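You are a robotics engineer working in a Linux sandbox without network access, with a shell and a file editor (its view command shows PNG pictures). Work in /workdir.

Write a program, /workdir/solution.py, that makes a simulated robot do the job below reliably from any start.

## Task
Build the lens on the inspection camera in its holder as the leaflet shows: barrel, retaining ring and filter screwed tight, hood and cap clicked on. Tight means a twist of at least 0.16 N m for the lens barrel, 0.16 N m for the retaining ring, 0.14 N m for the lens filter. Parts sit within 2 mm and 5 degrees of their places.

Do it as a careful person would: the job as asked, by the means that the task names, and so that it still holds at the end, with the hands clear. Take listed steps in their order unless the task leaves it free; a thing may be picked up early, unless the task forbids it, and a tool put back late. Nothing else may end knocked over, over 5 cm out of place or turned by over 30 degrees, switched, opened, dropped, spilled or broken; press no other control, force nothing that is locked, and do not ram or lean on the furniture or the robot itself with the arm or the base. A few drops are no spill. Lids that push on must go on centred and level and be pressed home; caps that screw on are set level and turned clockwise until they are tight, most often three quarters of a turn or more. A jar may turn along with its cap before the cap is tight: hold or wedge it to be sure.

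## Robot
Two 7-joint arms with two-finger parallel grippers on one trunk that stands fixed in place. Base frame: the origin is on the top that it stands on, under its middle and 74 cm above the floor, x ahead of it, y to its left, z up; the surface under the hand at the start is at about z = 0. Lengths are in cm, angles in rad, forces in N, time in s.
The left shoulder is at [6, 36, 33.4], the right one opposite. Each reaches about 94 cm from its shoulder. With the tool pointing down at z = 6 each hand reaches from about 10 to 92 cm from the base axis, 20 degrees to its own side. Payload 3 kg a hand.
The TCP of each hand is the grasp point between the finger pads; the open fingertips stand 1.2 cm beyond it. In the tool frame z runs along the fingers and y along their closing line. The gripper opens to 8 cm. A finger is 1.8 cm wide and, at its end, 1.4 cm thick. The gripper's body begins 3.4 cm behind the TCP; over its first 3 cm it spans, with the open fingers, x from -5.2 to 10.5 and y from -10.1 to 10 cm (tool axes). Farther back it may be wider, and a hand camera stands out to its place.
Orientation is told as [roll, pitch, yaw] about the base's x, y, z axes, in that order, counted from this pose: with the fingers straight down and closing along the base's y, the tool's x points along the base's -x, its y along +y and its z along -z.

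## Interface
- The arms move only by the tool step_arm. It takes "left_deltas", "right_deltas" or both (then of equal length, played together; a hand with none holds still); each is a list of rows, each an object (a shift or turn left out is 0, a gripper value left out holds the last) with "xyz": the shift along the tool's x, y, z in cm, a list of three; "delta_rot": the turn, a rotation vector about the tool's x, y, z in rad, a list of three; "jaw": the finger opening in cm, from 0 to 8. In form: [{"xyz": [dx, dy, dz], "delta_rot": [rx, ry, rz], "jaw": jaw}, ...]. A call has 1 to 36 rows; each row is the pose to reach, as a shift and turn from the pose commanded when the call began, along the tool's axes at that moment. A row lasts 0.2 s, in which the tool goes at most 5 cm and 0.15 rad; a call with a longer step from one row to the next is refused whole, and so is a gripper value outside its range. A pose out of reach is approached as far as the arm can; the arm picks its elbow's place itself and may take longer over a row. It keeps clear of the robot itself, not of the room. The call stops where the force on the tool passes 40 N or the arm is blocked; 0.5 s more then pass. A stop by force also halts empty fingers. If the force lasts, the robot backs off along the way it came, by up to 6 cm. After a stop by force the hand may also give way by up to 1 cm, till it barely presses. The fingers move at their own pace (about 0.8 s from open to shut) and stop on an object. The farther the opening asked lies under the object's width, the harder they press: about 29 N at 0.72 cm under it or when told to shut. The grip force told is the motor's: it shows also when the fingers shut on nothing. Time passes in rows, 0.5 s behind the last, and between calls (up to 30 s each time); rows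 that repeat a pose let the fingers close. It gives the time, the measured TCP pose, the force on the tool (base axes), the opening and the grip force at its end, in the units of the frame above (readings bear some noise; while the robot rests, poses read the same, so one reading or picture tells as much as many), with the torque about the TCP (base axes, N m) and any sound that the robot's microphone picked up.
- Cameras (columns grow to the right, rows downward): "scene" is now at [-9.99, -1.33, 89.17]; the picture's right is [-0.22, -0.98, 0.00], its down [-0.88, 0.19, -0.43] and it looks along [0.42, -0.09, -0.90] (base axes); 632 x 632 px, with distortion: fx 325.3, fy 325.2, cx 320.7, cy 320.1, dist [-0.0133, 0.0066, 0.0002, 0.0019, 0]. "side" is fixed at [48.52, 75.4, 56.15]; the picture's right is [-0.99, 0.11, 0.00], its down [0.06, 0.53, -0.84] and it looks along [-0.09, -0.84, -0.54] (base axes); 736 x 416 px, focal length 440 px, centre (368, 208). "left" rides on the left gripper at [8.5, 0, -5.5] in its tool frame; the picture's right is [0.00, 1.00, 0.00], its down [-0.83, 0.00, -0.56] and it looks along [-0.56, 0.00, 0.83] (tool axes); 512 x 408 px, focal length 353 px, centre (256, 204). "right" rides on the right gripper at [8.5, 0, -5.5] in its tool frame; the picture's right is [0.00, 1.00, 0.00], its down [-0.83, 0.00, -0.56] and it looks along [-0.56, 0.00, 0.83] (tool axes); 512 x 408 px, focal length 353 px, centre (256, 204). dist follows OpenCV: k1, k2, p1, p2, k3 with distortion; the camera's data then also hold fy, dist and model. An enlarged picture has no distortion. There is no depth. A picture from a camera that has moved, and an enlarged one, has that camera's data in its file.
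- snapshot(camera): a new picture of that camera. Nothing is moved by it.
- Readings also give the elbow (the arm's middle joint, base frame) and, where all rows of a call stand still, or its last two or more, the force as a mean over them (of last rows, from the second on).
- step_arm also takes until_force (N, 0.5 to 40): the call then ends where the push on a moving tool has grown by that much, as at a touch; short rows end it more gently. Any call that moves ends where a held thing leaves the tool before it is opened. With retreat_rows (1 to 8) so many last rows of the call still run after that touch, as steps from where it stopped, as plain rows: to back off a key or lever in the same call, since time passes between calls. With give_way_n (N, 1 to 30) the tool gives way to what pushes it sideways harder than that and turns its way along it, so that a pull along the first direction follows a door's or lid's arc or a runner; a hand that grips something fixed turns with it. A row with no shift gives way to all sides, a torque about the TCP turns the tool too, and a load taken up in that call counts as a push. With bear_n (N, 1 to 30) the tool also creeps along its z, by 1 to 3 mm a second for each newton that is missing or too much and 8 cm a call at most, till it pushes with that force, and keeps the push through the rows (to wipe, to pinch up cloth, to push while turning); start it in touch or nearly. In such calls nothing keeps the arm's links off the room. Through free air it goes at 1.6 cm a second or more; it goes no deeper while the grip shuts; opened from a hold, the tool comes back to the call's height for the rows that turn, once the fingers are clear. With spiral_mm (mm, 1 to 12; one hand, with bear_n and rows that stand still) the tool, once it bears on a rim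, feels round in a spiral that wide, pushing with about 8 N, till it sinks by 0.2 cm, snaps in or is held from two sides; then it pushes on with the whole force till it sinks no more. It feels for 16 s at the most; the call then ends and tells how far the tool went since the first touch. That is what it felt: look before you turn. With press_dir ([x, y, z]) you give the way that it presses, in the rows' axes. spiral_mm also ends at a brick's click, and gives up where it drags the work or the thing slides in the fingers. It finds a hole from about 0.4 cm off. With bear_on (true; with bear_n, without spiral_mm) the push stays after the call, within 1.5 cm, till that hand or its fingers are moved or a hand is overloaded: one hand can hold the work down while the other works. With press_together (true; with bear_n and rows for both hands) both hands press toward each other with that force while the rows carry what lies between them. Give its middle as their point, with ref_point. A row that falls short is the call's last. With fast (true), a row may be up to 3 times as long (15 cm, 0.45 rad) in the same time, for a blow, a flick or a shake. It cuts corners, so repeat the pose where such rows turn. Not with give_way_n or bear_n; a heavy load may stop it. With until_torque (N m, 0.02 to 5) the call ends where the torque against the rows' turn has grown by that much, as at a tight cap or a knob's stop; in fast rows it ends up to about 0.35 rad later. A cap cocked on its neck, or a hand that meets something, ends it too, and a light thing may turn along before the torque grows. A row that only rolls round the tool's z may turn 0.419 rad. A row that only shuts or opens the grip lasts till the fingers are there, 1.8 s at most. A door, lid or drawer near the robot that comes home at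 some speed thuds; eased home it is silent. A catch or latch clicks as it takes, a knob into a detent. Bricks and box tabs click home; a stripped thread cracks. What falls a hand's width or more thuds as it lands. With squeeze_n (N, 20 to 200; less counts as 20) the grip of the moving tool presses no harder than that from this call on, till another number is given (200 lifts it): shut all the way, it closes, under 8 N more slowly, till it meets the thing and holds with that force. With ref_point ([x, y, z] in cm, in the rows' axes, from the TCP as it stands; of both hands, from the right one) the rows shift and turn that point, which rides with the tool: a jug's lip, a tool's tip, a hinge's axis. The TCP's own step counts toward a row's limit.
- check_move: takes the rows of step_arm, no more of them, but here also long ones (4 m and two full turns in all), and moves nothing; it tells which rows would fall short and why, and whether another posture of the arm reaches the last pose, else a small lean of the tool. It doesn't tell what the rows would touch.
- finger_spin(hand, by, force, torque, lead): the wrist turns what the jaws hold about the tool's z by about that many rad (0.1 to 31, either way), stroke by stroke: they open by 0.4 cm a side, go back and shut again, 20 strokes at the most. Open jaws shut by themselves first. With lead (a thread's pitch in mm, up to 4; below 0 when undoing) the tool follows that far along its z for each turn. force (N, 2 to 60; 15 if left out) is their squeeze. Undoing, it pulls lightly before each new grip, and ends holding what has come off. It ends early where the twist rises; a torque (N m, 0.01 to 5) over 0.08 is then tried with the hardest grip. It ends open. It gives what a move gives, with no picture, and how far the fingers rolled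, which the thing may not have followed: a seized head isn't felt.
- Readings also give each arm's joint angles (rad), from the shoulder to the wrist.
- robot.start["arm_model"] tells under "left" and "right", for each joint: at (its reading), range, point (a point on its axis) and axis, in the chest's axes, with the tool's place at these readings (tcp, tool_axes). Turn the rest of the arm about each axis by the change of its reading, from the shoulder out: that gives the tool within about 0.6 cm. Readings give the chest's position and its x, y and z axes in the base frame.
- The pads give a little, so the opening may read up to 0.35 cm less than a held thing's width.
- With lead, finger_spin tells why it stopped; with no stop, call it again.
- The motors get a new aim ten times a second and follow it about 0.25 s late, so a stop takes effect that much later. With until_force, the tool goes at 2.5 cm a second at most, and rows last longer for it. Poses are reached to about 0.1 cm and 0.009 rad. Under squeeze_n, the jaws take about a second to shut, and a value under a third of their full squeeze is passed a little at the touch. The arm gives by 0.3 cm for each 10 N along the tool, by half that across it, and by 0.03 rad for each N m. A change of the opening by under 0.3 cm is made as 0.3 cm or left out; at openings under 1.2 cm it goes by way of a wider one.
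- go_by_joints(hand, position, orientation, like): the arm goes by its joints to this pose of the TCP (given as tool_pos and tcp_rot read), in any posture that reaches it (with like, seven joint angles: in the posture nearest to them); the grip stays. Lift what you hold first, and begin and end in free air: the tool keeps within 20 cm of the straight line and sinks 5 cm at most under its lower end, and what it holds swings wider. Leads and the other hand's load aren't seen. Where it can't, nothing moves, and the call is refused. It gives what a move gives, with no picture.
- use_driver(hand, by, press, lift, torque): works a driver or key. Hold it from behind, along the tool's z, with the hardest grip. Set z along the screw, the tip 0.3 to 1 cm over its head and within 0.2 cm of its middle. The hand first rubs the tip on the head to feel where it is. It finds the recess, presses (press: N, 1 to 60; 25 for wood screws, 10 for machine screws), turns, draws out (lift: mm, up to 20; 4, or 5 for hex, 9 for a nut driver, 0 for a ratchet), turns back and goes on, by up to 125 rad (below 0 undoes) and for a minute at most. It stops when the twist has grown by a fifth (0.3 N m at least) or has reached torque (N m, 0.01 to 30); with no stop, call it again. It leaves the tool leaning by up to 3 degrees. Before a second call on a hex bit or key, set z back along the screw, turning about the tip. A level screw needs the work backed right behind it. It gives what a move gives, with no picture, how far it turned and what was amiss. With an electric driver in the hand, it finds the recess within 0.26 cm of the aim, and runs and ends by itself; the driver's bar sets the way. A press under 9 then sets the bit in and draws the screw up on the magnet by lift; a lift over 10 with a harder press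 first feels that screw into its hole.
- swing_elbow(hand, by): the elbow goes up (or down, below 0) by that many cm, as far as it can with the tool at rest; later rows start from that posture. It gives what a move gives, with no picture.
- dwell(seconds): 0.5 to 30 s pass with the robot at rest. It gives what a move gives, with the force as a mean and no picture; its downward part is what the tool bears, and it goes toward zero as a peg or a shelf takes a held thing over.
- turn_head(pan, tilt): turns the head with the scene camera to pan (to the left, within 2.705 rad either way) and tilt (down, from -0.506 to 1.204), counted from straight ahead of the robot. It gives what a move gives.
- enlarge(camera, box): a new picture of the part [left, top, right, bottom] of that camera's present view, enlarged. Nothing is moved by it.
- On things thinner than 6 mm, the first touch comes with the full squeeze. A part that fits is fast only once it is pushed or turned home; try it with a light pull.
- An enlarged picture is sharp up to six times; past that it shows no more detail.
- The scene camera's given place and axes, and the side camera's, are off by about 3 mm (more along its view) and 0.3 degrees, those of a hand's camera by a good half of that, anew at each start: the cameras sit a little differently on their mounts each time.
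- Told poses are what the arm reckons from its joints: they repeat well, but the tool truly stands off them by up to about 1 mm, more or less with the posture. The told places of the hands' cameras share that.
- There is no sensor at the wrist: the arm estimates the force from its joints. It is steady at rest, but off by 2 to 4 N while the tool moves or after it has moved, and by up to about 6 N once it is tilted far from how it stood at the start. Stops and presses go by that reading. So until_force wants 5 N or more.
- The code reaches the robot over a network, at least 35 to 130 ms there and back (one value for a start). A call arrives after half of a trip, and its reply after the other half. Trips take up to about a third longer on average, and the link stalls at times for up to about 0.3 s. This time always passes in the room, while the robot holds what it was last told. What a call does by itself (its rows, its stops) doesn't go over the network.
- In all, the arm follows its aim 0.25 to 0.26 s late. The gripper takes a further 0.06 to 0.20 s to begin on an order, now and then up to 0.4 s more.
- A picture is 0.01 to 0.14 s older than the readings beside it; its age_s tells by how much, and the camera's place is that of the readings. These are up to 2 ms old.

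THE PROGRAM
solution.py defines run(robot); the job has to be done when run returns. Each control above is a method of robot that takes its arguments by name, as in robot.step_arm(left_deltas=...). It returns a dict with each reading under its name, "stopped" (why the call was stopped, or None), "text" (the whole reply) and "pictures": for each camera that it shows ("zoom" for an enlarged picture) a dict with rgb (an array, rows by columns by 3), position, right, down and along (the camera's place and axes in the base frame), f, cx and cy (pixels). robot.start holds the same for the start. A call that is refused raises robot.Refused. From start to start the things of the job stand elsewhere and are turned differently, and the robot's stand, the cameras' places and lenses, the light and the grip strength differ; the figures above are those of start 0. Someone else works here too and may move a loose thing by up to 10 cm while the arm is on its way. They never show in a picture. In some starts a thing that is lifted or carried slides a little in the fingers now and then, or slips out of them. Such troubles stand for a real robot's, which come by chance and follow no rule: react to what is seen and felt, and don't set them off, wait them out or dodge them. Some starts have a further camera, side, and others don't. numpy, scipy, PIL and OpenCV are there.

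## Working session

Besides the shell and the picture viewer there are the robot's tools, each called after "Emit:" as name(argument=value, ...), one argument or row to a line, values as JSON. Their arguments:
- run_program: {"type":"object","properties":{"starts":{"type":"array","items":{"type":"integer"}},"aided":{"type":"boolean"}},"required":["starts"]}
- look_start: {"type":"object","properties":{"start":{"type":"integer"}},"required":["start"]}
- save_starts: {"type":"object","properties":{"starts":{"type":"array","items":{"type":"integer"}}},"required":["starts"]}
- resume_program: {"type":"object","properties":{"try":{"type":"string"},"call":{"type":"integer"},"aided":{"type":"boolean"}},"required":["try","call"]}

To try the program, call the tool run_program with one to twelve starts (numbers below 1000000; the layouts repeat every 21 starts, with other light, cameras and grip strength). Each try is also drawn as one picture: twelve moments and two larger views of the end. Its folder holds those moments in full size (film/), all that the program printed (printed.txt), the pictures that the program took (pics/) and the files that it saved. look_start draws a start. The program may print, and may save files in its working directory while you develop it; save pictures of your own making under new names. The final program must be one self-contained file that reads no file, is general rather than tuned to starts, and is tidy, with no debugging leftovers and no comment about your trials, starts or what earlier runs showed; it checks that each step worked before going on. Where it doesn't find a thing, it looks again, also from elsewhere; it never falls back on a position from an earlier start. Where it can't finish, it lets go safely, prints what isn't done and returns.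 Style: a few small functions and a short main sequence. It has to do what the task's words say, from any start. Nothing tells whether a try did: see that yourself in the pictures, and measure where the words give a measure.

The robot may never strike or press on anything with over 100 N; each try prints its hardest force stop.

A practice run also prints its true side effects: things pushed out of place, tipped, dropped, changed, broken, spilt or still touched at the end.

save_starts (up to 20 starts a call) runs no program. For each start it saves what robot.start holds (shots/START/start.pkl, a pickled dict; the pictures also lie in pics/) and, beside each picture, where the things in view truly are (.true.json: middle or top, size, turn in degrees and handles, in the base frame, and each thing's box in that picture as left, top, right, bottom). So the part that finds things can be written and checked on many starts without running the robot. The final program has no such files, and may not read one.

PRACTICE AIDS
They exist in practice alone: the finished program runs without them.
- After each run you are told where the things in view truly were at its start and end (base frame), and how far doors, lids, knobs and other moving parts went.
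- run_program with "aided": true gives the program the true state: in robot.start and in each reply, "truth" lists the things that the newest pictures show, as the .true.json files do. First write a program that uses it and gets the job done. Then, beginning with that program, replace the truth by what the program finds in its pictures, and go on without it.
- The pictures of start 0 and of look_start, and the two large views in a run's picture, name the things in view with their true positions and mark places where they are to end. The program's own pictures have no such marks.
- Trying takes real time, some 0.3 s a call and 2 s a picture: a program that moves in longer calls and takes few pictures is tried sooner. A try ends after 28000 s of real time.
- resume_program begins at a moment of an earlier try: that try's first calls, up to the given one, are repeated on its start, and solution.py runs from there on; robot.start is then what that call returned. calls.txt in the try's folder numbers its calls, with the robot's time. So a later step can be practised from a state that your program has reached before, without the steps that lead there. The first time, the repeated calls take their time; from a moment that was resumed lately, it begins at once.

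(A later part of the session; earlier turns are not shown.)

```bash
cd /workdir && cat src/d_bench.py src/e_arm.py
```

```text
# ---------------------------------------------------------------- the bench

@dataclass
class Block:
    """A box whose edges along its z are rounded; with no width it is a cylinder."""
    middle: np.ndarray
    axes: np.ndarray
    half: tuple
    rounding: float = 0.0

    def distance(self, points):
        x, y, z = np.moveaxis(abs((points - self.middle) @ self.axes) - self.half, -1, 0)
        side = np.hypot(np.maximum(x, 0), np.maximum(y, 0)) + np.minimum(np.maximum(x, y), 0) - self.rounding
        return np.hypot(np.maximum(side, 0), np.maximum(z, 0)) + np.minimum(np.maximum(side, z), 0)


def upright(x, y, yaw, half_x, half_y, top, rounding=0.0):
    return Block(np.array([x, y, 0]), turn(yaw * UP), (half_x, half_y, top), rounding)


def body(part):
    return Block(part.middle, axes_about(part.axis), (0, 0, part.height / 2), part.radius)


BENCH_WIDTH = 120.0
TRAY_FLOOR, TRAY_RIM, RIM_WIDTH = 0.8, 1.7, 1.3
LEAFLET_WIDTH, LEAFLET_LENGTH, LEAFLET_LEAN, LEAFLET_DEPTH = 42.0, 29.7, deg(26.5), 19.3
PIXEL = 0.2                                 # of views from the top


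def top_view(z):
    xs, ys = np.arange(-4, 72, PIXEL), np.arange(-76, 76, PIXEL)
    return grid(xs, ys, [z]).reshape(len(xs), len(ys), 3)


def find_limits(pictures):
    """How far the bench's top goes to the right and to the left, from the change of colour at both its edges."""
    xs, shifts, evidence = np.arange(4, 63, 1.0), span(17, 0.25), 0
    for edge in (-BENCH_WIDTH / 2, BENCH_WIDTH / 2):
        points = grid(xs, shifts + edge, [0]).reshape(len(xs), len(shifts), 3)
        steps = np.ma.masked_invalid([p.colours(points + [0, 1, 0]) - p.colours(points - [0, 1, 0]) for p in pictures])
        steps = np.linalg.norm(np.ma.median(np.ma.median(steps, 0), 0).filled(0), axis=1)
        evidence += np.convolve(steps / steps.max(), np.ones(7), "same")
    return shifts[evidence.argmax()] + np.array([-1, 1]) * (BENCH_WIDTH / 2 - 0.6)


def find_leaflet(pictures):
    """The middle of its lower edge and its heading, from the paper's bright border."""
    up = np.array([math.sin(LEAFLET_LEAN), 0, math.cos(LEAFLET_LEAN)])
    border = [([0, y, 0], -up) for y in np.linspace(-0.47, 0.47, 16) * LEAFLET_WIDTH]
    border += [(s * up + [0, way * LEAFLET_WIDTH / 2, 0], [0, way, 0]) for s in range(1, 16, 2) for way in (1, -1)]
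    points, outward = np.moveaxis(np.array(border), 1, 0)
    best, reach = np.array([48.0, 0.0, 0.0]), np.array([16, 28, 0.25])
    for step in (1.0, 0.2):
        poses = best + grid(span(reach[0], step), span(reach[1], step), span(reach[2], step / 20))
        turned = Rotation.from_rotvec(poses[:, 2:] * UP).as_matrix().transpose(0, 2, 1)
        inside, outside = ((points + way * step * outward) @ turned + poses[:, None] * [1, 1, 0] for way in (-1, 1))
        rise = sum(np.nan_to_num(np.clip((p.colours(inside) - p.colours(outside))[..., 0], -0.3, 0.3)) for p in pictures)
        best, reach = poses[rise.sum(1).argmax()], np.array([1.2, 1.2, 0.06])
    return best


def find_trays(pictures, limits):
    """The outer rectangles of the reddish trays."""
    points = top_view(TRAY_RIM)
    redness = np.fmin.reduce([picture.colours(points) @ [1, -1, 0] for picture in pictures])
    mask = (redness > 0.3) & (limits[0] < points[..., 1]) & (points[..., 1] < limits[1])
    trays = []
    for contour in cv2.findContours(mask.astype(np.uint8), cv2.RETR_EXTERNAL, cv2.CHAIN_APPROX_NONE)[0]:
        if cv2.contourArea(contour) * PIXEL ** 2 > 150:
            rim = points[contour[:, 0, 1], contour[:, 0, 0]]
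            middle, size, yaw = cv2.minAreaRect(rim[:, :2].astype(np.float32))
            fit = least_squares(lambda v: upright(*v, 99).distance(rim) + PIXEL / 2,
                                [*middle, deg(yaw), size[0] / 2, size[1] / 2], loss="cauchy", f_scale=0.15)
            trays.append(upright(*fit.x, TRAY_RIM))
    return trays


def find_spots(picture):
    """Places where edges of all directions lie close together."""
    points = top_view(1.5)
    tones = picture.colours(points)
    seen = cv2.erode(np.isfinite(tones[..., 0]).astype(np.uint8), np.ones((7, 7)))
    field = cv2.GaussianBlur(edge_field(np.nan_to_num(tones), 0.7, 0.15) * seen[..., None], (0, 0), 1.8 / PIXEL)
    busy = field[..., 2] - np.hypot(field[..., 0], field[..., 1])
    peaks = (busy == maximum_filter(busy, 15)) & (busy > 0.06) & (cv2.erode(seen, np.ones((29, 29))) > 0)
    return points[peaks][np.argsort(-busy[peaks])]


class Bench:
    """What stands where."""

    def __init__(self):
        self.parts = [replace(part) for part in PARTS]
        self.mount, self.built, self.trays = replace(MOUNT), [], []
        self.limits = [-52.0, 52.0]
        self.fixtures = [upright(-3, 0, 0, 0, 0, 16, 8.5), upright(-8, 0, 0, 3, 0, 90, 5.5)]
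        for y in (-36, 36):
            self.fixtures += [upright(6, y, 0, 0, 0, 28, 10.1), upright(-1, y, 0, 6, 2, 9, 7.5)]
        self.leaflet = [upright(90, 0, 0, 48, 200, 27)]

    def learn(self, pictures):
        self.limits = find_limits(pictures)
        self.trays = find_trays(pictures, self.limits)
        x, y, yaw = find_leaflet(pictures)
        axes = turn(yaw * UP) @ turn([0, LEAFLET_LEAN, 0])
        self.leaflet = [Block([x, y, 0] + axes[:, 0] * 6.5, axes, (7, LEAFLET_WIDTH / 2 + 0.5, LEAFLET_LENGTH + 0.5)),
                        upright(x + LEAFLET_DEPTH + 20, 0, 0, 20, 200, 200)]

    def floor(self, points):
        """The points moved onto the mat or the tray under them."""
        points = points * [1, 1, 0]
        within = sum((tray.distance(points) < -RIM_WIDTH / 2 for tray in self.trays), 0 * points[..., 0])
        return points + np.multiply.outer(within * TRAY_FLOOR, UP)

    def furniture(self):
        wall, next_bench = upright(0, self.limits[0] - 20, 0, 200, 20, 200), upright(0, self.limits[1] + 22, 0, 200, 20, 12)
        return [*self.fixtures, *self.leaflet, wall, next_bench]

    def obstacles(self, but=()):
        blocks = self.furniture()
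        for tray, way in itertools.product(self.trays, (1, -1)):
            for along in np.eye(3)[:2]:
                middle = tray.middle + tray.axes @ (way * along * tray.half - way * along * RIM_WIDTH / 2)
                blocks.append(Block(middle, tray.axes, np.where(along, RIM_WIDTH / 2, tray.half)))
        if self.mount.foot is not None and self.mount not in but:
            steps = (6.3, 0.8), (4.7, 2.3), (3.6, 5.2), (3, self.lens_height())
            blocks += [upright(*self.mount.foot[:2], 0, 0, 0, top, radius) for radius, top in steps]
        return blocks + [body(part) for part in self.loose() if part.foot is not None and part not in but]

    def clearance(self, balls, but=(), above=0.12):
        """How far balls (x, y, z, radius) stay from everything, as the least over their last axis."""
        points, radii = balls[..., :3], balls[..., 3]
        middle = points.reshape(-1, 3).mean(0)
        near = (np.linalg.norm(points - middle, axis=-1) + radii).max() + 2
        free = np.min([block.distance(points) for block in self.obstacles(but) if block.distance(middle) < near] + [radii + 2], 0)
        return (np.where(points[..., 2] - radii < self.floor(points)[..., 2] + above, -1, free) - radii).min(-1)

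    def loose(self):
        return [part for part in self.parts if part not in self.built]

    def named(self, name):
        return next(part for part in self.parts if part.name == name)

    def lens_height(self):
        return max(part.seat + part.height for part in (self.mount, *self.built))

    def front(self):
        """The part that the next one has to enter or pass over."""
        return [part for part in (self.mount, *self.built) if part.seat + part.height > self.lens_height() - 0.3][-1]

    def near_lens(self, part, reach):
        return part.foot is not None and apart(part.middle, self.mount.foot) < reach

    def in_sight(self, point, eye):
        """Whether a part can lie there and be seen; the leaflet's drawings are no parts."""
        return (min(block.distance(point) for block in self.furniture()) > 0.5
                and self.leaflet[0].distance(np.linspace(point, eye, 30)).min() > 0)

    def guesses(self, part, spot, picture, tumbled):
        """Yields the part as it best fits the picture around this spot, in each way that it may rest, with a score."""
        along_x = part.lying(0)
        lying = [turn(yaw * UP) @ along_x for yaw in np.arange(36) * deg(10)]
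        ways = [([UP], 1), ([-UP], 0.9 * tumbled), (lying, 1 if part.height > 2 * part.radius else 0.85 * tumbled)]
        spot, steps = spot * [1, 1, 0], span(4, 0.15)
        shifts = self.floor(spot + grid(steps, steps, [0])) - spot
        if part is self.mount:
            shifts[:, 2] = part.seat
        for axes, likely in ways:
            if likely:
                seen, score = recognise([part.resting(spot, axis) for axis in axes], picture, shifts)
                yield part, seen, score * likely * self.in_sight(seen.middle, picture.position)

    def assign(self, sightings):
        """Gives each loose part one of the places where something was seen, so that all together fit best."""
        parts, places, best = self.loose(), [], {}
        for part, seen, score in sorted(sightings, key=lambda sighting: -sighting[2]):
            if score > 0.15 and not self.near_lens(seen, 5):
                k = next((k for k, place in enumerate(places) if place.distance(seen.middle) < 0.7), len(places))
                places[k:k + 1] = places[k:k + 1] or [body(seen)]
                best.setdefault((part, k), (seen, score))
        scores = [[best.get((part, k), (None, 0))[1] for k in range(len(places) + len(parts))] for part in parts]
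        for part, k in zip(parts, linear_sum_assignment(scores, maximize=True)[1]):
            if (part, k) in best:
                part.move_to(best[part, k][0])


# ---------------------------------------------------------------- arms

CAMERA_PLACE = np.array([8.5, 0.0, -5.5])
CAMERA_AXES = turn([0, -0.5974, 0]) @ np.array([[0.0, -1.0, 0.0], [1.0, 0.0, 0.0], [0.0, 0.0, 1.0]])
TIP = 1.2                                   # the fingertips' end beyond the TCP
PALM = 3.4                                  # the gripper's body behind it
SQUEEZE = 25                                # N
ELBOW, WRIST = 2, 4                         # the joints that swing the elbow aside and turn the wrist about the forearm
KINDS = np.array([(ELBOW, 0), (ELBOW, 1.5), (ELBOW, -1.5), (WRIST, 2.6), (WRIST, -2.6), (WRIST, 2), (WRIST, -2)])


def hand_balls(jaw):
    """Points of the hand in the tool's frame, each with the room that it needs."""
    fingers = [(x, way * (jaw / 2 + y * thick), z, 0) for x in (-0.9, 0, 0.9) for y in (0, 0.5, 1) for way in (1, -1)
               for z, thick in ((TIP, 1.4), (0, 1.45), (-1, 1.8), (-2.2, 2.4))]
    body = [(x, y, z, 0.5) for x, z in ((-2.1, -3.8), (2.1, -3.8), (-2.8, -8), (2.8, -8)) for y in np.linspace(-9.8, 9.8, 11)]
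    boxes = [(x, y, z, 0.45) for x, front in ((-4.95, -5), (7, -5.8), (10.1, -5.9)) for y in (-1.8, 1.8) for z in (front, -9.3)]
    return np.array([*fingers, *body, *boxes, (5, 0, -7, 2.2), (0, 7, -13, 3.5), (0, -7, -13, 3.5)])


def placed(balls, poses):
    """The tool's balls at each of these poses."""
    p, R = (np.array(values) for values in zip(*poses))
    return np.dstack([p[:, None] + balls[:, :3] @ R.transpose(0, 2, 1), np.tile(balls[:, 3], (len(p), 1))])


def line(start, end, step=3.0):
    """Poses after start up to end, on a straight line."""
    (p0, R0), (p, R) = start, end
    w = rotvec(R0.T @ R)
    n = math.ceil(max(np.linalg.norm(p - p0) / step, np.linalg.norm(w) / 0.14, 1))
    return [(p0 + (p - p0) * k / n, R0 @ turn(w * k / n)) for k in range(1, n + 1)]


def divided(postures, step):
    """The postures after the first, with as many between them as keeps each joint's steps so small."""
    return np.concatenate([np.linspace(a, b, math.ceil(abs(b - a).max() / step + 1e-6) + 1)[1:]
                           for a, b in zip(postures, postures[1:])])


def raised(pose, by):
    return pose[0] + by * UP, pose[1]


class Linkage:
    """An arm's kinematics; postures are rows of joint angles, not a number where there is none."""

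    def __init__(self, start, name):
        self.side = 1 if name == "left" else -1
        self.model = {key: np.array(value) for key, value in start["arm_model"][name].items()}
        self.chest = np.array(start["chest position"])
        self.shoulder = self.model["point"][0] + self.chest

    def bearing(self, p):
        return math.atan2(p[1] - self.shoulder[1], p[0] - self.shoulder[0])

    def facing(self, p, twist=0.0):
        """The tool's axes, fingers down, at p; with no twist the camera is on the shoulder's side."""
        return tool_axes(self.bearing(p) + self.side * twist)

    def twist(self, p, R):
        return math.remainder(self.side * (yaw_of(R) - self.bearing(p)), math.tau)

    def chain(self, postures):
        """The joints' places and axes and the tool's poses."""
        turns = (postures - self.model["at"]).T[..., None] * self.model["axis"][:, None]
        turns = Rotation.from_rotvec(turns.reshape(-1, 3)).as_matrix().reshape(7, -1, 3, 3)
        R, t, places, axes = np.tile(np.eye(3), (len(postures), 1, 1)), self.chest, [], []
        for axis, place, step in zip(self.model["axis"], self.model["point"], turns):
            places.append(R @ place + t)
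            axes.append(R @ axis)
            R = R @ step
            t = places[-1] - R @ place
        return np.array(places), np.array(axes), R @ self.model["tcp"] + t, R @ self.model["tool_axes"].T

    def poses(self, postures):
        return list(zip(*self.chain(postures)[2:]))

    def solve(self, p, R, postures, fixed=-1):
        """The postures near these that reach the pose while the fixed joint stays."""
        free = np.arange(7) != np.reshape(fixed, (-1, 1, 1))
        for _ in range(20):
            places, axes, tcp, tool = self.chain(postures)
            error = np.hstack([(p - tcp) / 100, rotvec(R @ tool.transpose(0, 2, 1))])[..., None]
            there = np.linalg.norm(error, axis=1) < 0.002
            if there.all():
                break
            J = np.dstack([np.cross(axes, tcp - places) / 100, axes]).transpose(1, 2, 0) * free
            step = (J.transpose(0, 2, 1) @ np.linalg.solve(J @ J.transpose(0, 2, 1) + 1e-4 * np.eye(6), error))[..., 0]
            step *= ~there / np.maximum(1, 2 * abs(step).max(1, keepdims=True))
            postures = np.clip(postures + step, *(self.model["range"] + [0.04, -0.04]).T)
        return np.where(there, postures, np.nan)

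    def postures(self, path):
        """For each kind of posture that can follow the path, its postures along it: the elbow up, or the wrist turned."""
        (p, R), (fixed, wrist) = path[0], KINDS.T
        first, middle = -self.side * self.bearing(p - 21 * R[:, 2]), self.model["range"][6].mean()
        last = (self.side * yaw_of(R) + first - wrist - middle + math.pi) % math.tau + middle - math.pi
        seeds = np.column_stack(np.broadcast_arrays(first, 0.2, 0, 2.6, wrist, 0.3, last))
        result = self.solve(p, R, seeds, fixed)[:, None]
        for pose in path[1:]:
            result = result[np.isfinite(result[:, -1, 0])]
            if len(result):
                result = np.hstack([result, self.solve(*pose, result[:, -1])[:, None]])
        return result[np.isfinite(result[:, -1, 0])]

    def link_balls(self, postures):
        """Balls that hold the arm from its elbow to the hand."""
        places, axes, tcp, R = self.chain(postures)
        elbow, wrist, forearm, inward, along = places[3], places[4], -self.side * axes[4], -self.side * axes[5], R[..., 2]
        return np.stack([np.column_stack([middle, np.full(len(tcp), radius)]) for middle, radius in (
            (elbow + 5.5 * axes[3], 6), (elbow - 5.5 * axes[3], 6), (wrist - 34 * forearm, 6), (wrist - 25 * forearm, 6),
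            (wrist - 14 * forearm + 7 * inward, 5), (wrist + 7.5 * inward, 6), (wrist, 5.7),
            (tcp - 13 * along, 5), (tcp - 19 * along, 5.5), (tcp - 25 * along, 5.5))], 1)


class Arm(Linkage):
    """One arm with its gripper and hand camera."""

    def __init__(self, robot, name, readings):
        super().__init__(robot.start, name)
        self.robot, self.name, self.readings = robot, name, readings
        self.camera_error = np.zeros(6)
        self.mount = None                   # the mount's top by this arm's reckoning
        self.offsets = [np.zeros(3)]
        self.aim = self.pose()
        self.load = None                    # what it holds, posed in the tool's frame
        self.trail = []                     # the postures by which it came
        self.snapped = False
        p = self.shoulder * [1, 1, 0] + ([40, 14, 37] if name == "left" else [43, 3, 37])
        self.home = p, self.facing(p)

    def read(self, what):
        return np.array(self.readings[f"{self.name}_{what}"])

    def pose(self):
        R = Rotation.from_euler("xyz", self.read("tcp_rot")).as_matrix() @ tool_axes(0)
        return self.read("tool_pos") + np.median(self.offsets[-5:], 0), R

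    def call(self, control, **arguments):
        try:
            reply = getattr(self.robot, control)(**arguments)
        except self.robot.Refused as refusal:
            raise Trouble(f"a move was refused: {refusal}")
        self.readings.update(reply)
        self.snapped |= "snap" in str(reply.get("heard"))
        return reply

    # -- pictures

    def picture(self, point=None, radius=None):
        """The whole view, or the enlarged surroundings of a point."""
        if point is None:
            told = self.robot.snapshot(camera=self.name)["pictures"][self.name]
        else:
            view = self.view(*self.pose())
            half = np.clip(view.scale(point) * radius, 20, 204) * np.array([512 / 408, 1])
            middle = np.clip(view.project(point), half, [512, 408] - half)
            box = [int(round(v)) for v in (*(middle - half), *(middle + half))]
            told = self.robot.enlarge(camera=self.name, box=box)["pictures"]["zoom"]
        axes = np.stack([told["right"], told["down"], told["along"]], 1)
        tcp = told["position"] - axes @ CAMERA_AXES.T @ CAMERA_PLACE
        self.offsets.append(tcp - self.read("tool_pos"))
        picture = Picture(np.array(told["position"]), axes, told["f"], (told["cx"], told["cy"]), told["rgb"])
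        return picture.corrected(self.camera_error)

    def view(self, p, R):
        """The camera as it would stand at this pose of the tool."""
        return Picture(p + R @ CAMERA_PLACE, R @ CAMERA_AXES, 353.0, (256, 204)).corrected(self.camera_error)

    # -- moves

    def rows(self, path):
        p0, R0 = self.aim
        return [{"xyz": list(R0.T @ (p - p0)), "delta_rot": list(rotvec(R0.T @ R))} for p, R in path]

    def objections(self, path):
        return self.robot.check_move(**{f"{self.name}_deltas": self.rows(path)})["text"]

    def follow(self, path, step=4.5, jaw=None, **options):
        """Goes along a path; returns why it was stopped, if it was."""
        dense = [pose for start, end in zip([self.aim, *path], path) for pose in line(start, end, step)]
        for first in range(0, len(dense), 36):
            part = dense[first:first + 36]
            rows = self.rows(part)
            if jaw is not None:
                rows[0]["jaw"] = jaw
            stopped = self.call("step_arm", **{f"{self.name}_deltas": rows}, **options)["stopped"]
            self.settle(None if stopped else part[-1])
            if stopped:
                return stopped
        return None

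    def settle(self, aim=None):
        """Keeps track of the commanded pose, which the measured one follows only roughly."""
        p, R = self.pose()
        if aim is None or np.linalg.norm(p - aim[0]) > 0.3:
            self.aim = p, R
        else:
            self.aim = aim[0] + 0.3 * (p - aim[0]), turn(0.3 * rotvec(R @ aim[1].T)) @ aim[1]

    def go(self, path, **options):
        """Goes along a path through free air and checks that it arrived."""
        stopped = self.follow(path, **options)
        if stopped or np.linalg.norm(self.pose()[0] - path[-1][0]) > 1:
            raise Trouble(f"the {self.name} hand did not arrive: {stopped or 'out of reach'}")

    def swing(self, postures, goal):
        """Goes by its joints through these postures to the goal, in shorter legs where long ones are refused.
        Returns whether it got there."""
        self.trail, legs = postures, list(divided(postures, 1.2))
        while legs:
            p, R = self.poses(legs[0][None])[0] if legs[1:] else goal
            angles = Rotation.from_matrix(R @ tool_axes(0).T).as_euler("xyz")
            try:
                reply = self.call("go_by_joints", hand=self.name, position=list(p), orientation=list(angles), like=list(legs[0]))
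            except Trouble:
                log("  refused", p, legs[0])  #dev
                left = legs[0] - self.read("joint angles")
                if abs(left).max() < 0.3:
                    return False
                legs.insert(0, legs[0] - left / 2)
                continue
            self.settle((p, R))
            if reply["stopped"]:
                raise Trouble(f"the {self.name} arm was stopped: {reply['stopped']}")
            legs.pop(0)
        return True

    def home_in(self, pose):
        """Takes up what the arm fell short of a pose."""
        for _ in range(2):
            miss = (pose[0] - self.pose()[0]) * [1, 1, 0]
            if np.linalg.norm(miss) > 0.05:
                self.go([(self.aim[0] + miss, pose[1])])

    def rise(self, by, **options):
        self.go([raised(self.aim, by)], step=2, **options)

    def grip(self, jaw, **options):
        self.follow([self.aim], jaw=jaw, **options)

    def spin(self, **arguments):
        before = self.aim  #dev
        reply = self.call("finger_spin", hand=self.name, **arguments)
        self.settle()
        log("  spin", reply["fingers rolled"], reply["strokes"], self.pose()[0] - before[0], self.read("tcp_rot")[:2] * 100)  #dev
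        return reply

    # -- the load

    def holds(self, part):
        return part.width - 0.4 < self.read("finger_gap") < 2 * part.radius + 0.2

    def grasp(self, part):
        """Shuts the fingers on the part, which they centre."""
        self.grip(0, squeeze_n=SQUEEZE)
        log("  gap", self.read("finger_gap"), self.read("grasp_force"))  #dev
        if not self.holds(part):
            raise Trouble(f"the fingers missed the {part.name}")
        self.hold(part)
        self.load = self.load.centred()

    def release(self, jaw):
        self.load = None
        self.grip(jaw)

    def hold(self, part):
        """Notes where the part sits in the hand."""
        p, R = self.pose()
        self.load = part.at(R.T @ (part.foot - p), R.T @ part.axis)

    def carried(self):
        p, R = self.pose()
        return self.load.at(p + R @ self.load.foot, R @ self.load.axis)

    def bringing(self, foot, R):
        """The tool's pose with these axes that brings the load's foot there."""
        return foot - R @ self.load.foot, R

    def righted(self, R, axis=UP):
        """The axes nearest to R that give the load this axis."""
        return Rotation.align_vectors([axis], [R @ self.load.axis])[0].as_matrix() @ R
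```

```bash
cd /workdir && cat src/f_plan.py
```

```text
# ---------------------------------------------------------------- planning

FREE_POSTURES = ((-0.2, 0, 2.8, 0, 0.55, 0), (-0.3, 0, 2.3, 0, 1.15, 0))     # from the second joint on; the hand is low, or high


def part_balls(part):
    rims = np.repeat([[part.radius, z] for z in (0, part.height / 2, part.height)], 8, 0)
    return np.column_stack([part.foot + revolve(part, rims, np.arange(24) * math.tau / 8), np.zeros(24)])


def standing(part):
    return part.axis[2] > 0.9


def grasps(part):
    """Yields the tool's poses on the part, each with how awkward it is: 0 for those that can build it in."""
    if abs(part.axis[2]) > 0.7:
        floor = part.middle - part.height / 2 * UP
        for yaw, tilt in np.radians(grid(range(0, 360, 10), (0, -32, -25, -18, -10, 10, 20, 33, 42, 48, 52))):
            reach = TIP * math.cos(tilt) + 0.9 * abs(math.sin(tilt))
            under_palm = part.height - (PALM - 0.6 - part.radius * abs(math.sin(tilt))) / math.cos(tilt)
            height = max(reach + (max(part.grip - 0.15, 0.25) if tilt else part.grip), under_palm)
            back = 0.5 * (tilt > 0.7) * heading(yaw)        # so the pads' lowest corners meet the part's middle
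            yield (floor + height * UP + back, tool_axes(yaw, tilt)), (3 + 2 * abs(tilt)) * (tilt != 0)
            if tilt == 0 and floor[2] + height < TRAY_RIM + TIP + 0.05:
                yield (floor * [1, 1, 0] + (TRAY_RIM + TIP + 0.05) * UP, tool_axes(yaw)), 3.5
    else:
        level, hand = tool_axes(math.atan2(part.axis[1], part.axis[0])), hand_balls(8)[:, :3]
        for end, lean, roll, skew in np.radians(grid((0, 180), (-30, -15, 0, 15, 30, 45, 52), (0, -18, 18), (0, -25, 25))):
            R = turn(skew * UP) @ turn(roll * part.axis) @ turn(-lean * np.cross(part.axis, UP)) @ turn(end * UP) @ level
            for way in (-1, 0, 1) if abs(lean) < 0.3 else [np.sign(lean)]:      # a leaning palm has to clear the end
                along = part.height / 2 + way * max(part.height / 2 - 2, 0)
                p = part.foot + along * part.axis - abs(roll) * 1.5 * R[:, 2]
                stays_down = ((p + hand @ R.T - part.foot) @ part.axis).min() < 1      # the hand would meet the bench first
                yield (p, R), 5 - 2 * lean - along / 4 + 4 * abs(roll) + 4 * abs(skew) + 2 * stays_down


def withdrawn(pose, by=6):
    """The pose drawn back along the fingers, from where the hand's camera looks at the grasp's place."""
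    return raised((pose[0] - by * pose[1][:, 2], pose[1]), by / 4)


class Planner:
    """Finds grasps, places and paths at which the whole arm is clear of the bench and the other arm."""

    def __init__(self, bench, arms):
        self.bench, self.arms = bench, arms
        self.whim = 0                       # grows with each failed try, and varies the choices

    def hand_room(self, load, poses, jaw, but=(), above=0.12):
        balls = np.r_[hand_balls(jaw), part_balls(load)] if load else hand_balls(jaw)
        return self.bench.clearance(placed(balls, poses), but, above)

    def link_room(self, arm, postures):
        other, balls = self.arms[arm is self.arms[0]], arm.link_balls(postures)
        hand = np.array([(0, 0, -1, 5.5), (0, 7, -6, 5), (0, -7, -6, 5), (8, 0, -7, 4.5), (-3, 0, -7, 4)])
        others = np.r_[other.link_balls(other.read("joint angles")[None])[0], placed(hand, [other.aim])[0]]
        own = np.hstack([balls, placed(hand, arm.poses(postures))])[:, :, None]
        between = np.linalg.norm(own[..., :3] - others[:, :3], axis=-1) - own[..., 3] - others[:, 3]
        return np.minimum(self.bench.clearance(balls), between.min((1, 2)) - 2)

    def postures(self, arm, path):
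        """The postures at the path's start from which the arm's links stay clear along it."""
        return [along[0] for along in arm.postures(path) if self.link_room(arm, along).min() > 0]

    def ladder(self, arm, posture, jaw):
        """Ever higher postures over this one; farther out, or with a straighter wrist, where that is needed."""
        rungs = [posture]
        straighter, fixed, ahead, outward = grid([0, 1], [ELBOW, WRIST], [0, 1], range(0, 12, 2)).T
        for rise in (3, 4, 5, 7, 10):
            seeds = np.tile(rungs[-1], (len(fixed), 1))
            seeds[:, WRIST + 1] *= 1 - 0.7 * straighter
            _, _, (p, *_), R = arm.chain(seeds)
            shifts = outward[:, None] * np.where(ahead[:, None], heading(0), heading(arm.bearing(p)))
            higher = arm.solve(p + rise * UP + shifts, R, seeds, fixed)
            solved = np.isfinite(higher[:, 0])
            if solved.any():
                room = np.minimum(self.hand_room(arm.load, arm.poses(higher[solved]), jaw), self.link_room(arm, higher[solved]))
                rungs.append(higher[solved][np.argmax(np.minimum(room, 1.8) - (outward / 20 + straighter / 2)[solved])])
        return rungs[1:]

    def route(self, arm, goal, jaw, height):
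        """The postures of a short, clear way to this one, or None. Only near its ends may it be tight or under that height."""
        start = arm.read("joint angles")
        ends = arm.poses(np.array([start, goal]))
        tight, links = self.hand_room(arm.load, ends, jaw), min(0, self.link_room(arm, start[None])[0] - 0.3)
        nodes = [start, goal, *arm.trail, *self.ladder(arm, start, jaw), *self.ladder(arm, goal, jaw)]
        nodes += [np.r_[-arm.side * arm.bearing(p) + aside, rest] for p, _ in ends for aside in (0, -0.5, 0.5) for rest in FREE_POSTURES]

        def clear(a, b):
            postures = divided([nodes[a], nodes[b]], 0.05)
            poses = arm.poses(postures)
            off = np.array([[np.linalg.norm(p - end) for end, _ in ends] for p, _ in poses])
            needed = np.minimum(1.5, (tight + 0.05 * off).min(1)) - 0.15
            room = self.hand_room(arm.load, poses, jaw, above=np.minimum(height, 1 + off.min(1, keepdims=True) / 4))
            return (room > needed).all() and self.link_room(arm, postures).min() > links

        queue, reached = [(0, 0, [1])], set()
        while queue:
            _, length, way = heapq.heappop(queue)
            if way[0] not in reached and (len(way) == 1 or clear(*way[:2])):
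                if way[0] == 0:
                    return [nodes[k] for k in way]
                reached.add(way[0])
                for k, node in enumerate(nodes):
                    longer = length + 0.2 + np.linalg.norm(node - nodes[way[0]])
                    heapq.heappush(queue, (longer + np.linalg.norm(node - start), longer, [k, *way]))
        return None

    def picks(self, part, arms, last_used=None):
        """Ways to take the part, the best first, as (arm, pose, jaw, awkwardness)."""
        centred, awkward = zip(*grasps(part))
        choices, width = [], 2 * part.radius
        for jaw, aside, fuss in ((part.jaw, 0, 0), (width + 0.7, 0, 0.7), (8, 3.65 - part.radius, 2), (8, part.radius - 3.65, 2)):
            poses = [(p + aside * R[:, 1], R) for p, R in centred]
            rooms = np.min([self.hand_room(None, [raised(pose, by) for pose in poses], opening, [part])
                            for by, opening in ((0, width), (0, jaw), (2.5, jaw), (5, jaw))], 0)
            for arm, (pose, room, extra) in itertools.product(arms, zip(poses, rooms, awkward)):
                wrist = np.linalg.norm(pose[0] - 21 * pose[1][:, 2] - arm.shoulder)
                if room > 0.03 and 14 < wrist < 78:
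                    cost = extra + fuss + 2.5 * max(0, 0.9 - room) + 2 * (room < 0.15) + abs(arm.twist(*pose)) / 5
                    cost += wrist / 40 + (wrist < 33) + 0.2 * (arm is not last_used)
                    cost += self.whim / 3 * math.cos(yaw_of(pose[1]) - 2.4 * self.whim)
                    choices.append((cost, (arm, pose, jaw, extra)))
        return [choice for _, choice in sorted(choices, key=lambda choice: choice[0])]

    def places(self, arm):
        """Free places on the bench at which this arm can take its load from above, the nearest first."""
        places = self.bench.floor(grid(np.arange(10, 60, 2.0), np.arange(-56, 57, 2.0), [0]))
        room = np.min([block.distance(places + 0.5 * UP) for block in self.bench.obstacles()], 0) - arm.load.radius
        space = np.min([block.distance(places + 6 * UP) for block in self.bench.furniture()], 0)
        reach = np.linalg.norm((places - arm.shoulder)[:, :2], axis=1)
        good = (room > 1.2) & (space > 6) & (29 < reach) & (reach < 62)
        good &= np.linalg.norm((places - self.bench.mount.foot)[:, :2], axis=1) > 15
        cost = np.linalg.norm(places - arm.aim[0], axis=1) / 10 - np.minimum(room, 4.5) - np.minimum(places[:, 0], 24) / 5
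        return places[good][np.argsort(cost[good])]

    def within_reach(self, part, arms=None, awkward=math.inf, among=150):
        """Whether the part can be taken with a grasp less awkward than that."""
        poses = [(arm, pose) for arm, pose, _, extra in self.picks(part, arms or self.arms) if extra < awkward]
        return any(self.postures(arm, [withdrawn(pose), pose]) for arm, pose in poses[:among])

    def will_be_barred(self, part):
        """Whether the part can be taken now, but not when its turn has come."""
        later = copy.copy(self.bench)
        later.built = later.parts[:later.parts.index(part)]
        return not Planner(later, self.arms).within_reach(part) and self.within_reach(part)

    def rests(self, arm, awkward):
        """Yields poses that set the load down where it is better to take: standing if it can, else as it is."""
        holds = [arm.righted(arm.aim[1])] + [arm.righted(arm.aim[1], arm.load.settled(arm.carried().axis))] * (not standing(arm.carried()))
        for axes, place in itertools.product(holds, self.places(arm)[:120]):
            for twist in np.radians([0, -30, 30, -60, 60, -90, 90, -120, 120, -150, 150, 180]):
                R = turn(UP * (arm.bearing(place) + arm.side * twist - yaw_of(axes))) @ axes
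                part = arm.load.resting(place, R @ arm.load.axis)
                pose = arm.bringing(part.foot, R)
                rooms = (self.hand_room(load, [raised(pose, by), withdrawn(pose)], part.jaw) for load, by in ((None, 0.1), (arm.load, 0.6)))
                if all(room.min() > 0.6 for room in rooms) and self.postures(arm, [pose]):
                    if self.within_reach(part, [arm], 0.1 if standing(part) else min(awkward, 2.5), 30):
                        yield pose
                    elif standing(part):
                        break
```

```bash
cd /workdir && cat src/g_job.py
```

```text
# ---------------------------------------------------------------- the job

VIEWPOINTS = ((27, 11, 0, 0), (29, 11, 0, 20), (29, 11, 0, 42), (29, 34, 0, 42), (29, 34, 0, 20), (27, 34, 0, 0),
              (33, 24, 80, 0))              # of each hand's camera: x, y to its own side, yaw, tilt
MOUNT_VIEWS = ((0, 0, 10), (0, 5, 3.5), (0, 0, 3), (80, 0, 3), (-80, 0, 3), (-170, 0, 3))   # twist, aside, above
PROUD = {"set": 0.0, "screw": 0.3, "click": 0.15}   # how far over its seat a part rests till it is fastened
TIGHT, TIGHT_ENOUGH = 0.3, 0.21             # N m
PITCH = 0.75                                # mm
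TRIES = 8


def camera_fit(views, top):
    """The camera's error and the mount's top that best explain where each picture shows that top."""
    def misses(v):
        result = [v[:3] / 0.2, v[3:6] / 0.004]
        for picture, seen in views:
            local, corrected = (seen - picture.position) @ picture.axes, picture.corrected(v[:6])
            miss = ([*v[6:], top[2]] - corrected.position) @ corrected.axes - local
            result.append(miss @ axes_about(unit(local)) / [0.015, 0.015, 0.1])
        return np.concatenate(result)
    fit = least_squares(misses, np.r_[np.zeros(6), top[:2]], loss="soft_l1", x_scale="jac")
    log("camera", fit.x[:3], fit.x[3:6] * 1000, fit.x[6:], (fit.fun[6:].reshape(-1, 3) * [0.15, 0.15, 1]).ravel())  #dev
    return fit.x[:6], np.r_[fit.x[6:], top[2]]


def ended_tight(stopped):
    """Whether a spin's reason for stopping tells of enough twist."""
    twist = re.search(r"([\d.]+) N m", stopped or "")
    return float(twist[1]) >= TIGHT_ENOUGH if twist else "torque asked" in (stopped or "")


class Job:
    def __init__(self, robot):
        readings = dict(robot.start)
        self.arms = [Arm(robot, name, readings) for name in ("left", "right")]
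        self.bench = Bench()
        self.planner = Planner(self.bench, self.arms)
        self.active = self.arms[0]          # only one arm works at a time; the other waits aside
        self.searches = 0                   # how many have left a part unfound

    # -- getting about

    def travel(self, arm, goal, then=()):
        """Goes there if there is a clear way, and on from there; returns whether it did."""
        if goal is not arm.home:
            self.park(self.arms[arm is self.arms[0]])
            self.active = arm
        jaw = 2 * arm.load.radius if arm.load else 8
        postures = self.planner.hand_room(arm.load, [goal], jaw)[0] > 0 and self.planner.postures(arm, [goal, *then])
        if postures and not any("no clear posture" in arm.objections([pose]) for pose in (goal, *then)):
            for height, posture in itertools.product((5, 1), postures):
                way = self.planner.route(arm, posture, jaw, height)
                if way and arm.swing(way, goal) and not (then and "short" in arm.objections(then)):
                    return True
        return False

    def park(self, *arms):
        for arm in arms or self.by_turns():
            if np.linalg.norm(arm.aim[0] - arm.home[0]) > 1 and not self.travel(arm, arm.home):
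                raise Trouble(f"the {arm.name} arm has no way out")

    def by_turns(self):
        return sorted(self.arms, key=lambda arm: arm is not self.active)

    def reach_lens(self, arm, aside, high, low):
        """Goes beside the lens, in a posture from which the TCP can go down its axis between these heights."""
        for twist in np.roll([0, -30, 30, -60, 60, -90, 90], -self.planner.whim):
            R = arm.facing(arm.mount, deg(twist))
            R = arm.righted(R) if arm.load else R
            over, home = ((np.r_[arm.mount[:2], z], R) for z in (high, low))
            if self.travel(arm, (over[0] - aside * R[:, 0], R), [over, home]):
                return
        raise Trouble("the lens is out of reach")

    # -- finding things

    def tour(self):
        """Yields the hand cameras' pictures from all over the bench, from elsewhere after a search in vain."""
        shift = np.sin(self.searches * np.array([2.4, 1.3, 4.0])) * [3, 5, 2]
        for arm in self.by_turns():
            for x, y, yaw, tilt in VIEWPOINTS:
                R = tool_axes(arm.side * deg(yaw), deg(tilt))
                if self.travel(arm, (shift + [x, arm.side * y, 38] - R @ CAMERA_PLACE, R)):
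                    yield arm, arm.picture()
                else: log("no way to viewpoint", arm.name, x, y, yaw, tilt)  #dev

    def locate(self):
        """Finds the loose parts by an enlarged look at every spot; at first the mount too, and later also what has tumbled."""
        bench, sightings, looked = self.bench, [], []
        first = bench.mount.foot is None
        tumbled = [part for part in bench.loose() if not first and (part.foot is None or not standing(part))]
        for arm, picture in self.tour():
            for spot in find_spots(picture):
                known = any(score > 0.5 and body(seen).distance(spot) < 0.5 for _, seen, score in sightings)
                if not known and bench.in_sight(spot, picture.position) and sum(apart(spot, s) < 2.5 for s in looked) < 2:
                    looked.append(spot)
                    zoom = arm.picture(spot, 7.5)
                    for part in bench.loose() + [bench.mount] * first:
                        sightings += bench.guesses(part, spot, zoom, part in tumbled)
        if first:
            mounts = [(score, seen) for part, seen, score in sightings if part is bench.mount and score > 0.1]
            if not mounts:
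                self.searches += 1
                raise Trouble("the camera is not to be seen")
            bench.mount = replace(max(mounts, key=lambda found: found[0])[1], patch=None)
        bench.assign(sightings)
        self.searches += any(part.foot is None for part in bench.loose())
        log("located", len(looked), [p.name for p in bench.loose() if p.foot is None], [(p.name, p.middle, p.axis, round(max(s for q, _, s in sightings if q is p), 2)) for p in tumbled if p.foot is not None])  #dev

    def calibrate(self, arm):
        """Finds how the hand's camera truly sits, from views of the mount from all round."""
        mount, views = self.bench.mount, []
        arm.camera_error = np.zeros(6)
        for twist, aside, above in MOUNT_VIEWS:
            R = arm.facing(mount.top, deg(twist))
            if self.travel(arm, (mount.top + above * UP - aside * R[:, 0], R)):
                picture = arm.picture(mount.middle, 4)
                seen, fit = recognise([mount], picture, grid(span(1, 0.1), span(1, 0.1), [0]), rise=0.2)
                note(picture, seen, "mount", fit)  #dev
                if fit > 0.15:
                    views.append((picture, seen.top))
        if len(views) < 3:
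            raise Trouble("the camera's mount is not to be seen")
        arm.camera_error, arm.mount = camera_fit(views, mount.top)
        mount.foot = arm.mount - mount.height * UP

    def survey(self):
        self.park()
        self.bench.learn([picture for _, picture in self.tour()])
        self.bench.mount = replace(MOUNT)
        self.locate()
        for arm in self.by_turns():
            self.calibrate(arm)

    # -- handling a part

    def inspect(self, arm, part, pose):
        """Measures a loose part from close by; returns the pose of the grasp moved along with it."""
        picture = arm.picture(part.middle, max(part.radius, part.height / 2) + 2)
        lying = abs(part.axis[2]) < 0.7
        guesses = [part.turned(turn(yaw * UP) @ part.axis) for yaw in span(0.15 * lying, 0.05)]
        seen, fit = recognise(guesses, picture, grid(span(1, 0.1), span(1, 0.1), [0]), part, lean=0.03 if lying else 0.001)
        note(picture, seen, "inspect", fit, seen.foot - part.foot)  #dev
        swung = turn(np.cross(part.axis, seen.axis) * UP)
        pose = seen.middle + swung @ (pose[0] - part.middle), swung @ pose[1]
        part.move_to(seen if fit > 0.2 else None)
        if part.foot is None:
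            raise Trouble(f"the {part.name} is not where it was")
        return pose

    def take(self, part):
        """Lifts the part; returns the arm and how awkward its grasp is."""
        for arm, pose, jaw, awkward in self.planner.picks(part, self.arms, self.active)[:150]:
            if self.travel(arm, withdrawn(pose), [raised(pose, 3), pose]):
                break
        else:
            if self.planner.whim % 3 == 2:
                part.move_to(None)
                self.searches += 1
            raise Trouble(f"the {part.name} is out of reach")
        log("take", part.name, arm.name, "twist", arm.twist(*pose), "z", pose[1][:, 2], "jaw", jaw, "awkward", awkward, pose[0])  #dev
        arm.grip(8)
        pose = self.inspect(arm, part, pose)
        above = part.middle[2] + part.depth + 2.8 - pose[0][2]
        arm.go([raised(pose, above)], jaw=jaw)
        pose = self.inspect(arm, part, pose)
        arm.follow([raised(pose, above), pose], step=0.6, until_force=10)
        log("  down", arm.pose()[0] - pose[0])  #dev
        seen = replace(part)
        part.move_to(None)
        if np.linalg.norm(arm.pose()[0] - pose[0]) > 0.45:
            raise Trouble(f"something bars the way to the {part.name}")
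        arm.grasp(seen)
        arm.rise(2.5)
        return arm, awkward

    def examine(self, arm):
        """Measures how the load sits in the fingers, in which it may have slid."""
        if not arm.holds(arm.load):
            raise Trouble(f"the {arm.load.name} has slipped out")
        part, R = arm.carried(), arm.pose()[1]
        picture = arm.picture(part.middle, max(part.radius, part.height / 2) + 1.7)
        seen, fit = recognise([part], picture, grid(span(0.3, 0.1), span(0.1, 0.1), [0]) @ R.T, part, rise=0.03, lean=0.03)
        guesses = [part.turned(turn(R[:, 1] * lean) @ part.axis) for lean in span(0.5, 0.1)]
        slid, better = recognise(guesses, picture, grid(span(1.2, 0.1), [0], span(1.2, 0.1)) @ R.T, rise=0.15, lean=0.06)
        note(picture, seen, "held", fit, R.T @ (seen.foot - part.foot), np.degrees(R.T @ (seen.axis - part.axis)), "| free", better, R.T @ (slid.foot - part.foot), np.degrees(R.T @ (slid.axis - part.axis)), "gap", arm.read("finger_gap"))  #dev
        if max(fit, better) > 0.2:
            arm.hold(slid if better > 1.25 * fit else seen)

    def put_down(self, arm, awkward=math.inf):
        """Sets the load down at a free place."""
        part = self.bench.named(arm.load.name)
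        self.examine(arm)
        for pose in itertools.islice(self.planner.rests(arm, awkward), 20):
            if self.travel(arm, raised(pose, 2), [pose, withdrawn(pose)]):
                break
        else:
            raise Trouble(f"there is no room to set the {part.name} down")
        log("put down", arm.twist(*pose), pose[1][:, 2], pose[0])  #dev
        rest = part.resting(self.bench.floor(arm.carried().middle), part.settled(arm.carried().axis))
        self.examine(arm)
        pose = arm.bringing(rest.foot, arm.righted(pose[1], rest.axis))
        arm.go([raised(pose, 1)], step=0.5)
        arm.follow([raised(pose, -0.15)], step=0.15, until_force=6)
        log("  set", arm.carried().foot - rest.foot)  #dev
        part.move_to(rest)
        arm.release(part.jaw)
        arm.go([withdrawn(arm.aim)], step=1.5)

    def fetch(self, part):
        """Takes the part standing and from above, setting it down on the way if that needs a new grasp."""
        for _ in range(6):
            arm, awkward = self.take(part)
            if not awkward:
                return arm
            self.put_down(arm, awkward)
        raise Trouble(f"the {part.name} cannot be taken from above")

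    def make_room(self, part):
        """Moves what the lens would bar once it is taller, and what bars the way to this part."""
        others = [other for other in self.bench.loose() if other is not part and other.foot is not None]
        for other in others:
            if self.bench.near_lens(other, 16) and self.planner.will_be_barred(other):
                self.put_down(*self.take(other))
        for other in sorted(others, key=lambda other: apart(other.middle, part.middle)):
            if apart(other.middle, part.middle) < 10 and not self.planner.within_reach(part) and self.planner.within_reach(other):
                self.put_down(*self.take(other))

    # -- building

    def in_place(self, arm, part, proud=0.0):
        """The part as it would sit on the lens."""
        among = [other for other in self.bench.built if other is not part]
        return replace(part, foot=np.r_[arm.mount[:2], part.seat + proud], axis=UP, patch=None, among=among)

    def find_entry(self, arm):
        """The middle of the lens's front."""
        front = self.bench.front()
        expected = self.in_place(arm, front)
        picture = arm.picture(expected.top, front.radius + 1)
        seen, fit = recognise([expected], picture, grid(span(0.5, 0.05), span(0.5, 0.05), [0]), expected, lean=0.004)
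        note(picture, seen, "top", fit, seen.top - expected.top)  #dev
        if fit < 0.15:
            raise Trouble(f"the {front.name} is not to be seen on the lens")
        return np.r_[(seen.top + np.clip(expected.top - seen.top, -0.03, 0.03))[:2], self.bench.lens_height()]

    def insert(self, arm, part):
        """Lowers the load onto the lens till it sits or the palm is down, and lets go of it."""
        below = arm.load.foot[2]
        self.reach_lens(arm, 5, self.bench.lens_height() + 1.5 + below, part.seat + below)
        self.examine(arm)
        entry = self.find_entry(arm)
        start = arm.bringing(entry + 0.25 * UP, arm.righted(arm.aim[1]))
        arm.go([raised(start, 1.2), start], step=1, until_force=12)
        arm.home_in(start)
        arm.snapped = False
        lowest = max(part.seat - 0.2, entry[2] + 0.4 - PALM - arm.load.foot[2])
        deep_enough = max(lowest, part.seat) + 0.65 * min(entry[2] - part.seat, 0.9)
        for force in (7, 9, 11):
            stopped = arm.follow([raised(arm.aim, lowest - arm.carried().foot[2])], step=0.15, until_force=force)
            log("  lowered", arm.carried().foot - [*entry[:2], part.seat], bool(stopped), arm.read("ft_force"), "gap", arm.read("finger_gap"))  #dev
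            if arm.carried().foot[2] < deep_enough or not arm.holds(part):
                part.move_to(part.at(np.r_[entry[:2], part.seat]))
                return arm.release(part.jaw)
        raise Trouble(f"the {part.name} does not go in")

    def surround(self, arm, part):
        """Sets the open fingers upright round the part on the lens, as far down as the palm allows."""
        z = max(part.seat + PROUD[part.joint] / 2 + part.grip + TIP, self.bench.lens_height() + 0.4 - PALM)
        if apart(arm.aim[0], part.foot) > 1.5:
            self.reach_lens(arm, 0, max(self.bench.lens_height(), part.top[2]) + 4, z)
        arm.go([(np.r_[part.foot[:2], z], tool_axes(yaw_of(arm.aim[1])))], step=1, jaw=part.jaw, until_force=12)

    def look_at_seat(self, arm, part):
        """The part as it is seen on the lens, or None, and whether that is in its place."""
        expected, best = self.in_place(arm, part, PROUD[part.joint]), (None, 0.2)
        for rise in (0, 2, 3):
            if rise:
                arm.rise(rise, jaw=8)
            picture = arm.picture(expected.middle, max(part.radius, part.height / 2) + 1.5)
            shifts = grid(span(0.3, 0.1), span(0.3, 0.1), np.arange(0, 1.5, 0.1))
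            seen, fit = recognise([expected], picture, shifts, expected, rise=0.1, lean=0.04)
            aside = np.linalg.norm(np.cross(seen.middle - expected.middle, unit(seen.middle - picture.position)))
            note(picture, seen, "seat", fit, seen.foot - expected.foot, np.degrees(seen.axis[:2]), "aside", aside)  #dev
            if fit > 0.2 and aside < 0.28 and seen.axis[2] > math.cos(deg(6)):
                return seen, True
            best = max(best, (seen, fit), key=lambda found: found[1])
        return best[0], False

    def screw(self, arm, part):
        """Turns the part clockwise till it is tight; undoes it again if it jams early or never bites."""
        rolled = 0
        for torque in (TIGHT, TIGHT, TIGHT, TIGHT_ENOUGH, TIGHT_ENOUGH):
            self.surround(arm, part)
            reply = arm.spin(by=13, torque=torque, lead=PITCH)
            rolled += reply["fingers rolled"]
            if ended_tight(reply["stopped"]):
                if rolled > 9:
                    return True
                break
        arm.spin(by=-31, lead=-PITCH)
        return False

    def click(self, arm, part):
        """Presses the part with the fingertips on its rim till it snaps."""
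        for force, swing in ((28, 0), (36, 1), (36, -2)):
            arm.go([(part.top + (TIP + 0.7) * UP, arm.aim[1])], step=1)
            arm.go([(arm.aim[0], turn(swing * UP) @ arm.aim[1])], jaw=part.width - 1.5)
            arm.grip(part.width - 1.5)
            arm.follow([raised(arm.aim, -2.2)], step=0.08, until_force=force)
            log("  press", arm.pose()[0] - part.top - TIP * UP, arm.read("ft_force"), arm.snapped)  #dev
            arm.follow([(part.top + (TIP + 0.7) * UP, arm.aim[1])], step=0.5)
            if arm.snapped:
                return True
        return False

    def build_next(self):
        """Builds the next part in. One that is nowhere on the bench may have dropped onto the lens."""
        part = self.bench.loose()[0]
        if part.foot is None:
            self.locate()
        if part.foot is None:
            part.move_to(self.in_place(self.active, part))
        if not self.bench.near_lens(part, 1):
            self.make_room(part)
            self.insert(self.fetch(part), part)
        arm = self.active
        self.surround(arm, part)
        seen, sits = self.look_at_seat(arm, part)
        if sits and (part.joint == "set" or (self.screw if part.joint == "screw" else self.click)(arm, part)):
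            self.bench.built.append(part)
            return
        if seen:
            arm.grip(part.jaw)
            self.surround(arm, part)
        part.move_to(None)
        if seen:
            arm.grasp(seen)
        raise Trouble(f"the {part.name} did not go home")

    # -- after each step

    def clear_off(self):
        """Lifts the working hand clear of the lens or the bench, and empties it."""
        arm, bench = self.active, self.bench
        if arm.load and not arm.holds(arm.load):
            part = bench.named(arm.load.name)
            part.move_to(self.in_place(arm, part) if bench.near_lens(arm.carried(), 0.5) else None)
            arm.load = None
        if not arm.load and arm.read("grasp_force") > 5:
            arm.grip(min(arm.read("finger_gap") + 1.2, 8))
        lowest = min(arm.aim[0][2] - TIP, arm.carried().middle[2] - arm.carried().depth if arm.load else math.inf)
        at_lens = bench.mount.foot is not None and apart(arm.aim[0], bench.mount.foot) < 4
        free = max(part.top[2] for part in (bench.mount, *bench.parts) if bench.near_lens(part, 1)) + 2.3 if at_lens else 4.5
        if lowest < free - 0.3:
            arm.follow([raised(arm.aim, free - lowest)], step=1.5)
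        if arm.load:
            self.put_down(arm)

    def persist(self, step):
        """Tries a step till it works."""
        for self.planner.whim in range(TRIES):
            try:
                self.clear_off()
                return step()
            except Trouble as trouble:
                reason = trouble
                log("TROUBLE", self.active.robot.n, trouble)  #dev
        raise reason


def run(robot):
    job = Job(robot)
    try:
        job.persist(job.survey)
        while job.bench.loose():
            job.persist(job.build_next)
    except Trouble as trouble:
        print(f"Not built in, as {trouble}: {', '.join(part.name for part in job.bench.loose())}.")
    try:
        job.persist(job.park)
    except Trouble as trouble:
        print(f"The hands are not back at rest, as {trouble}.")
```

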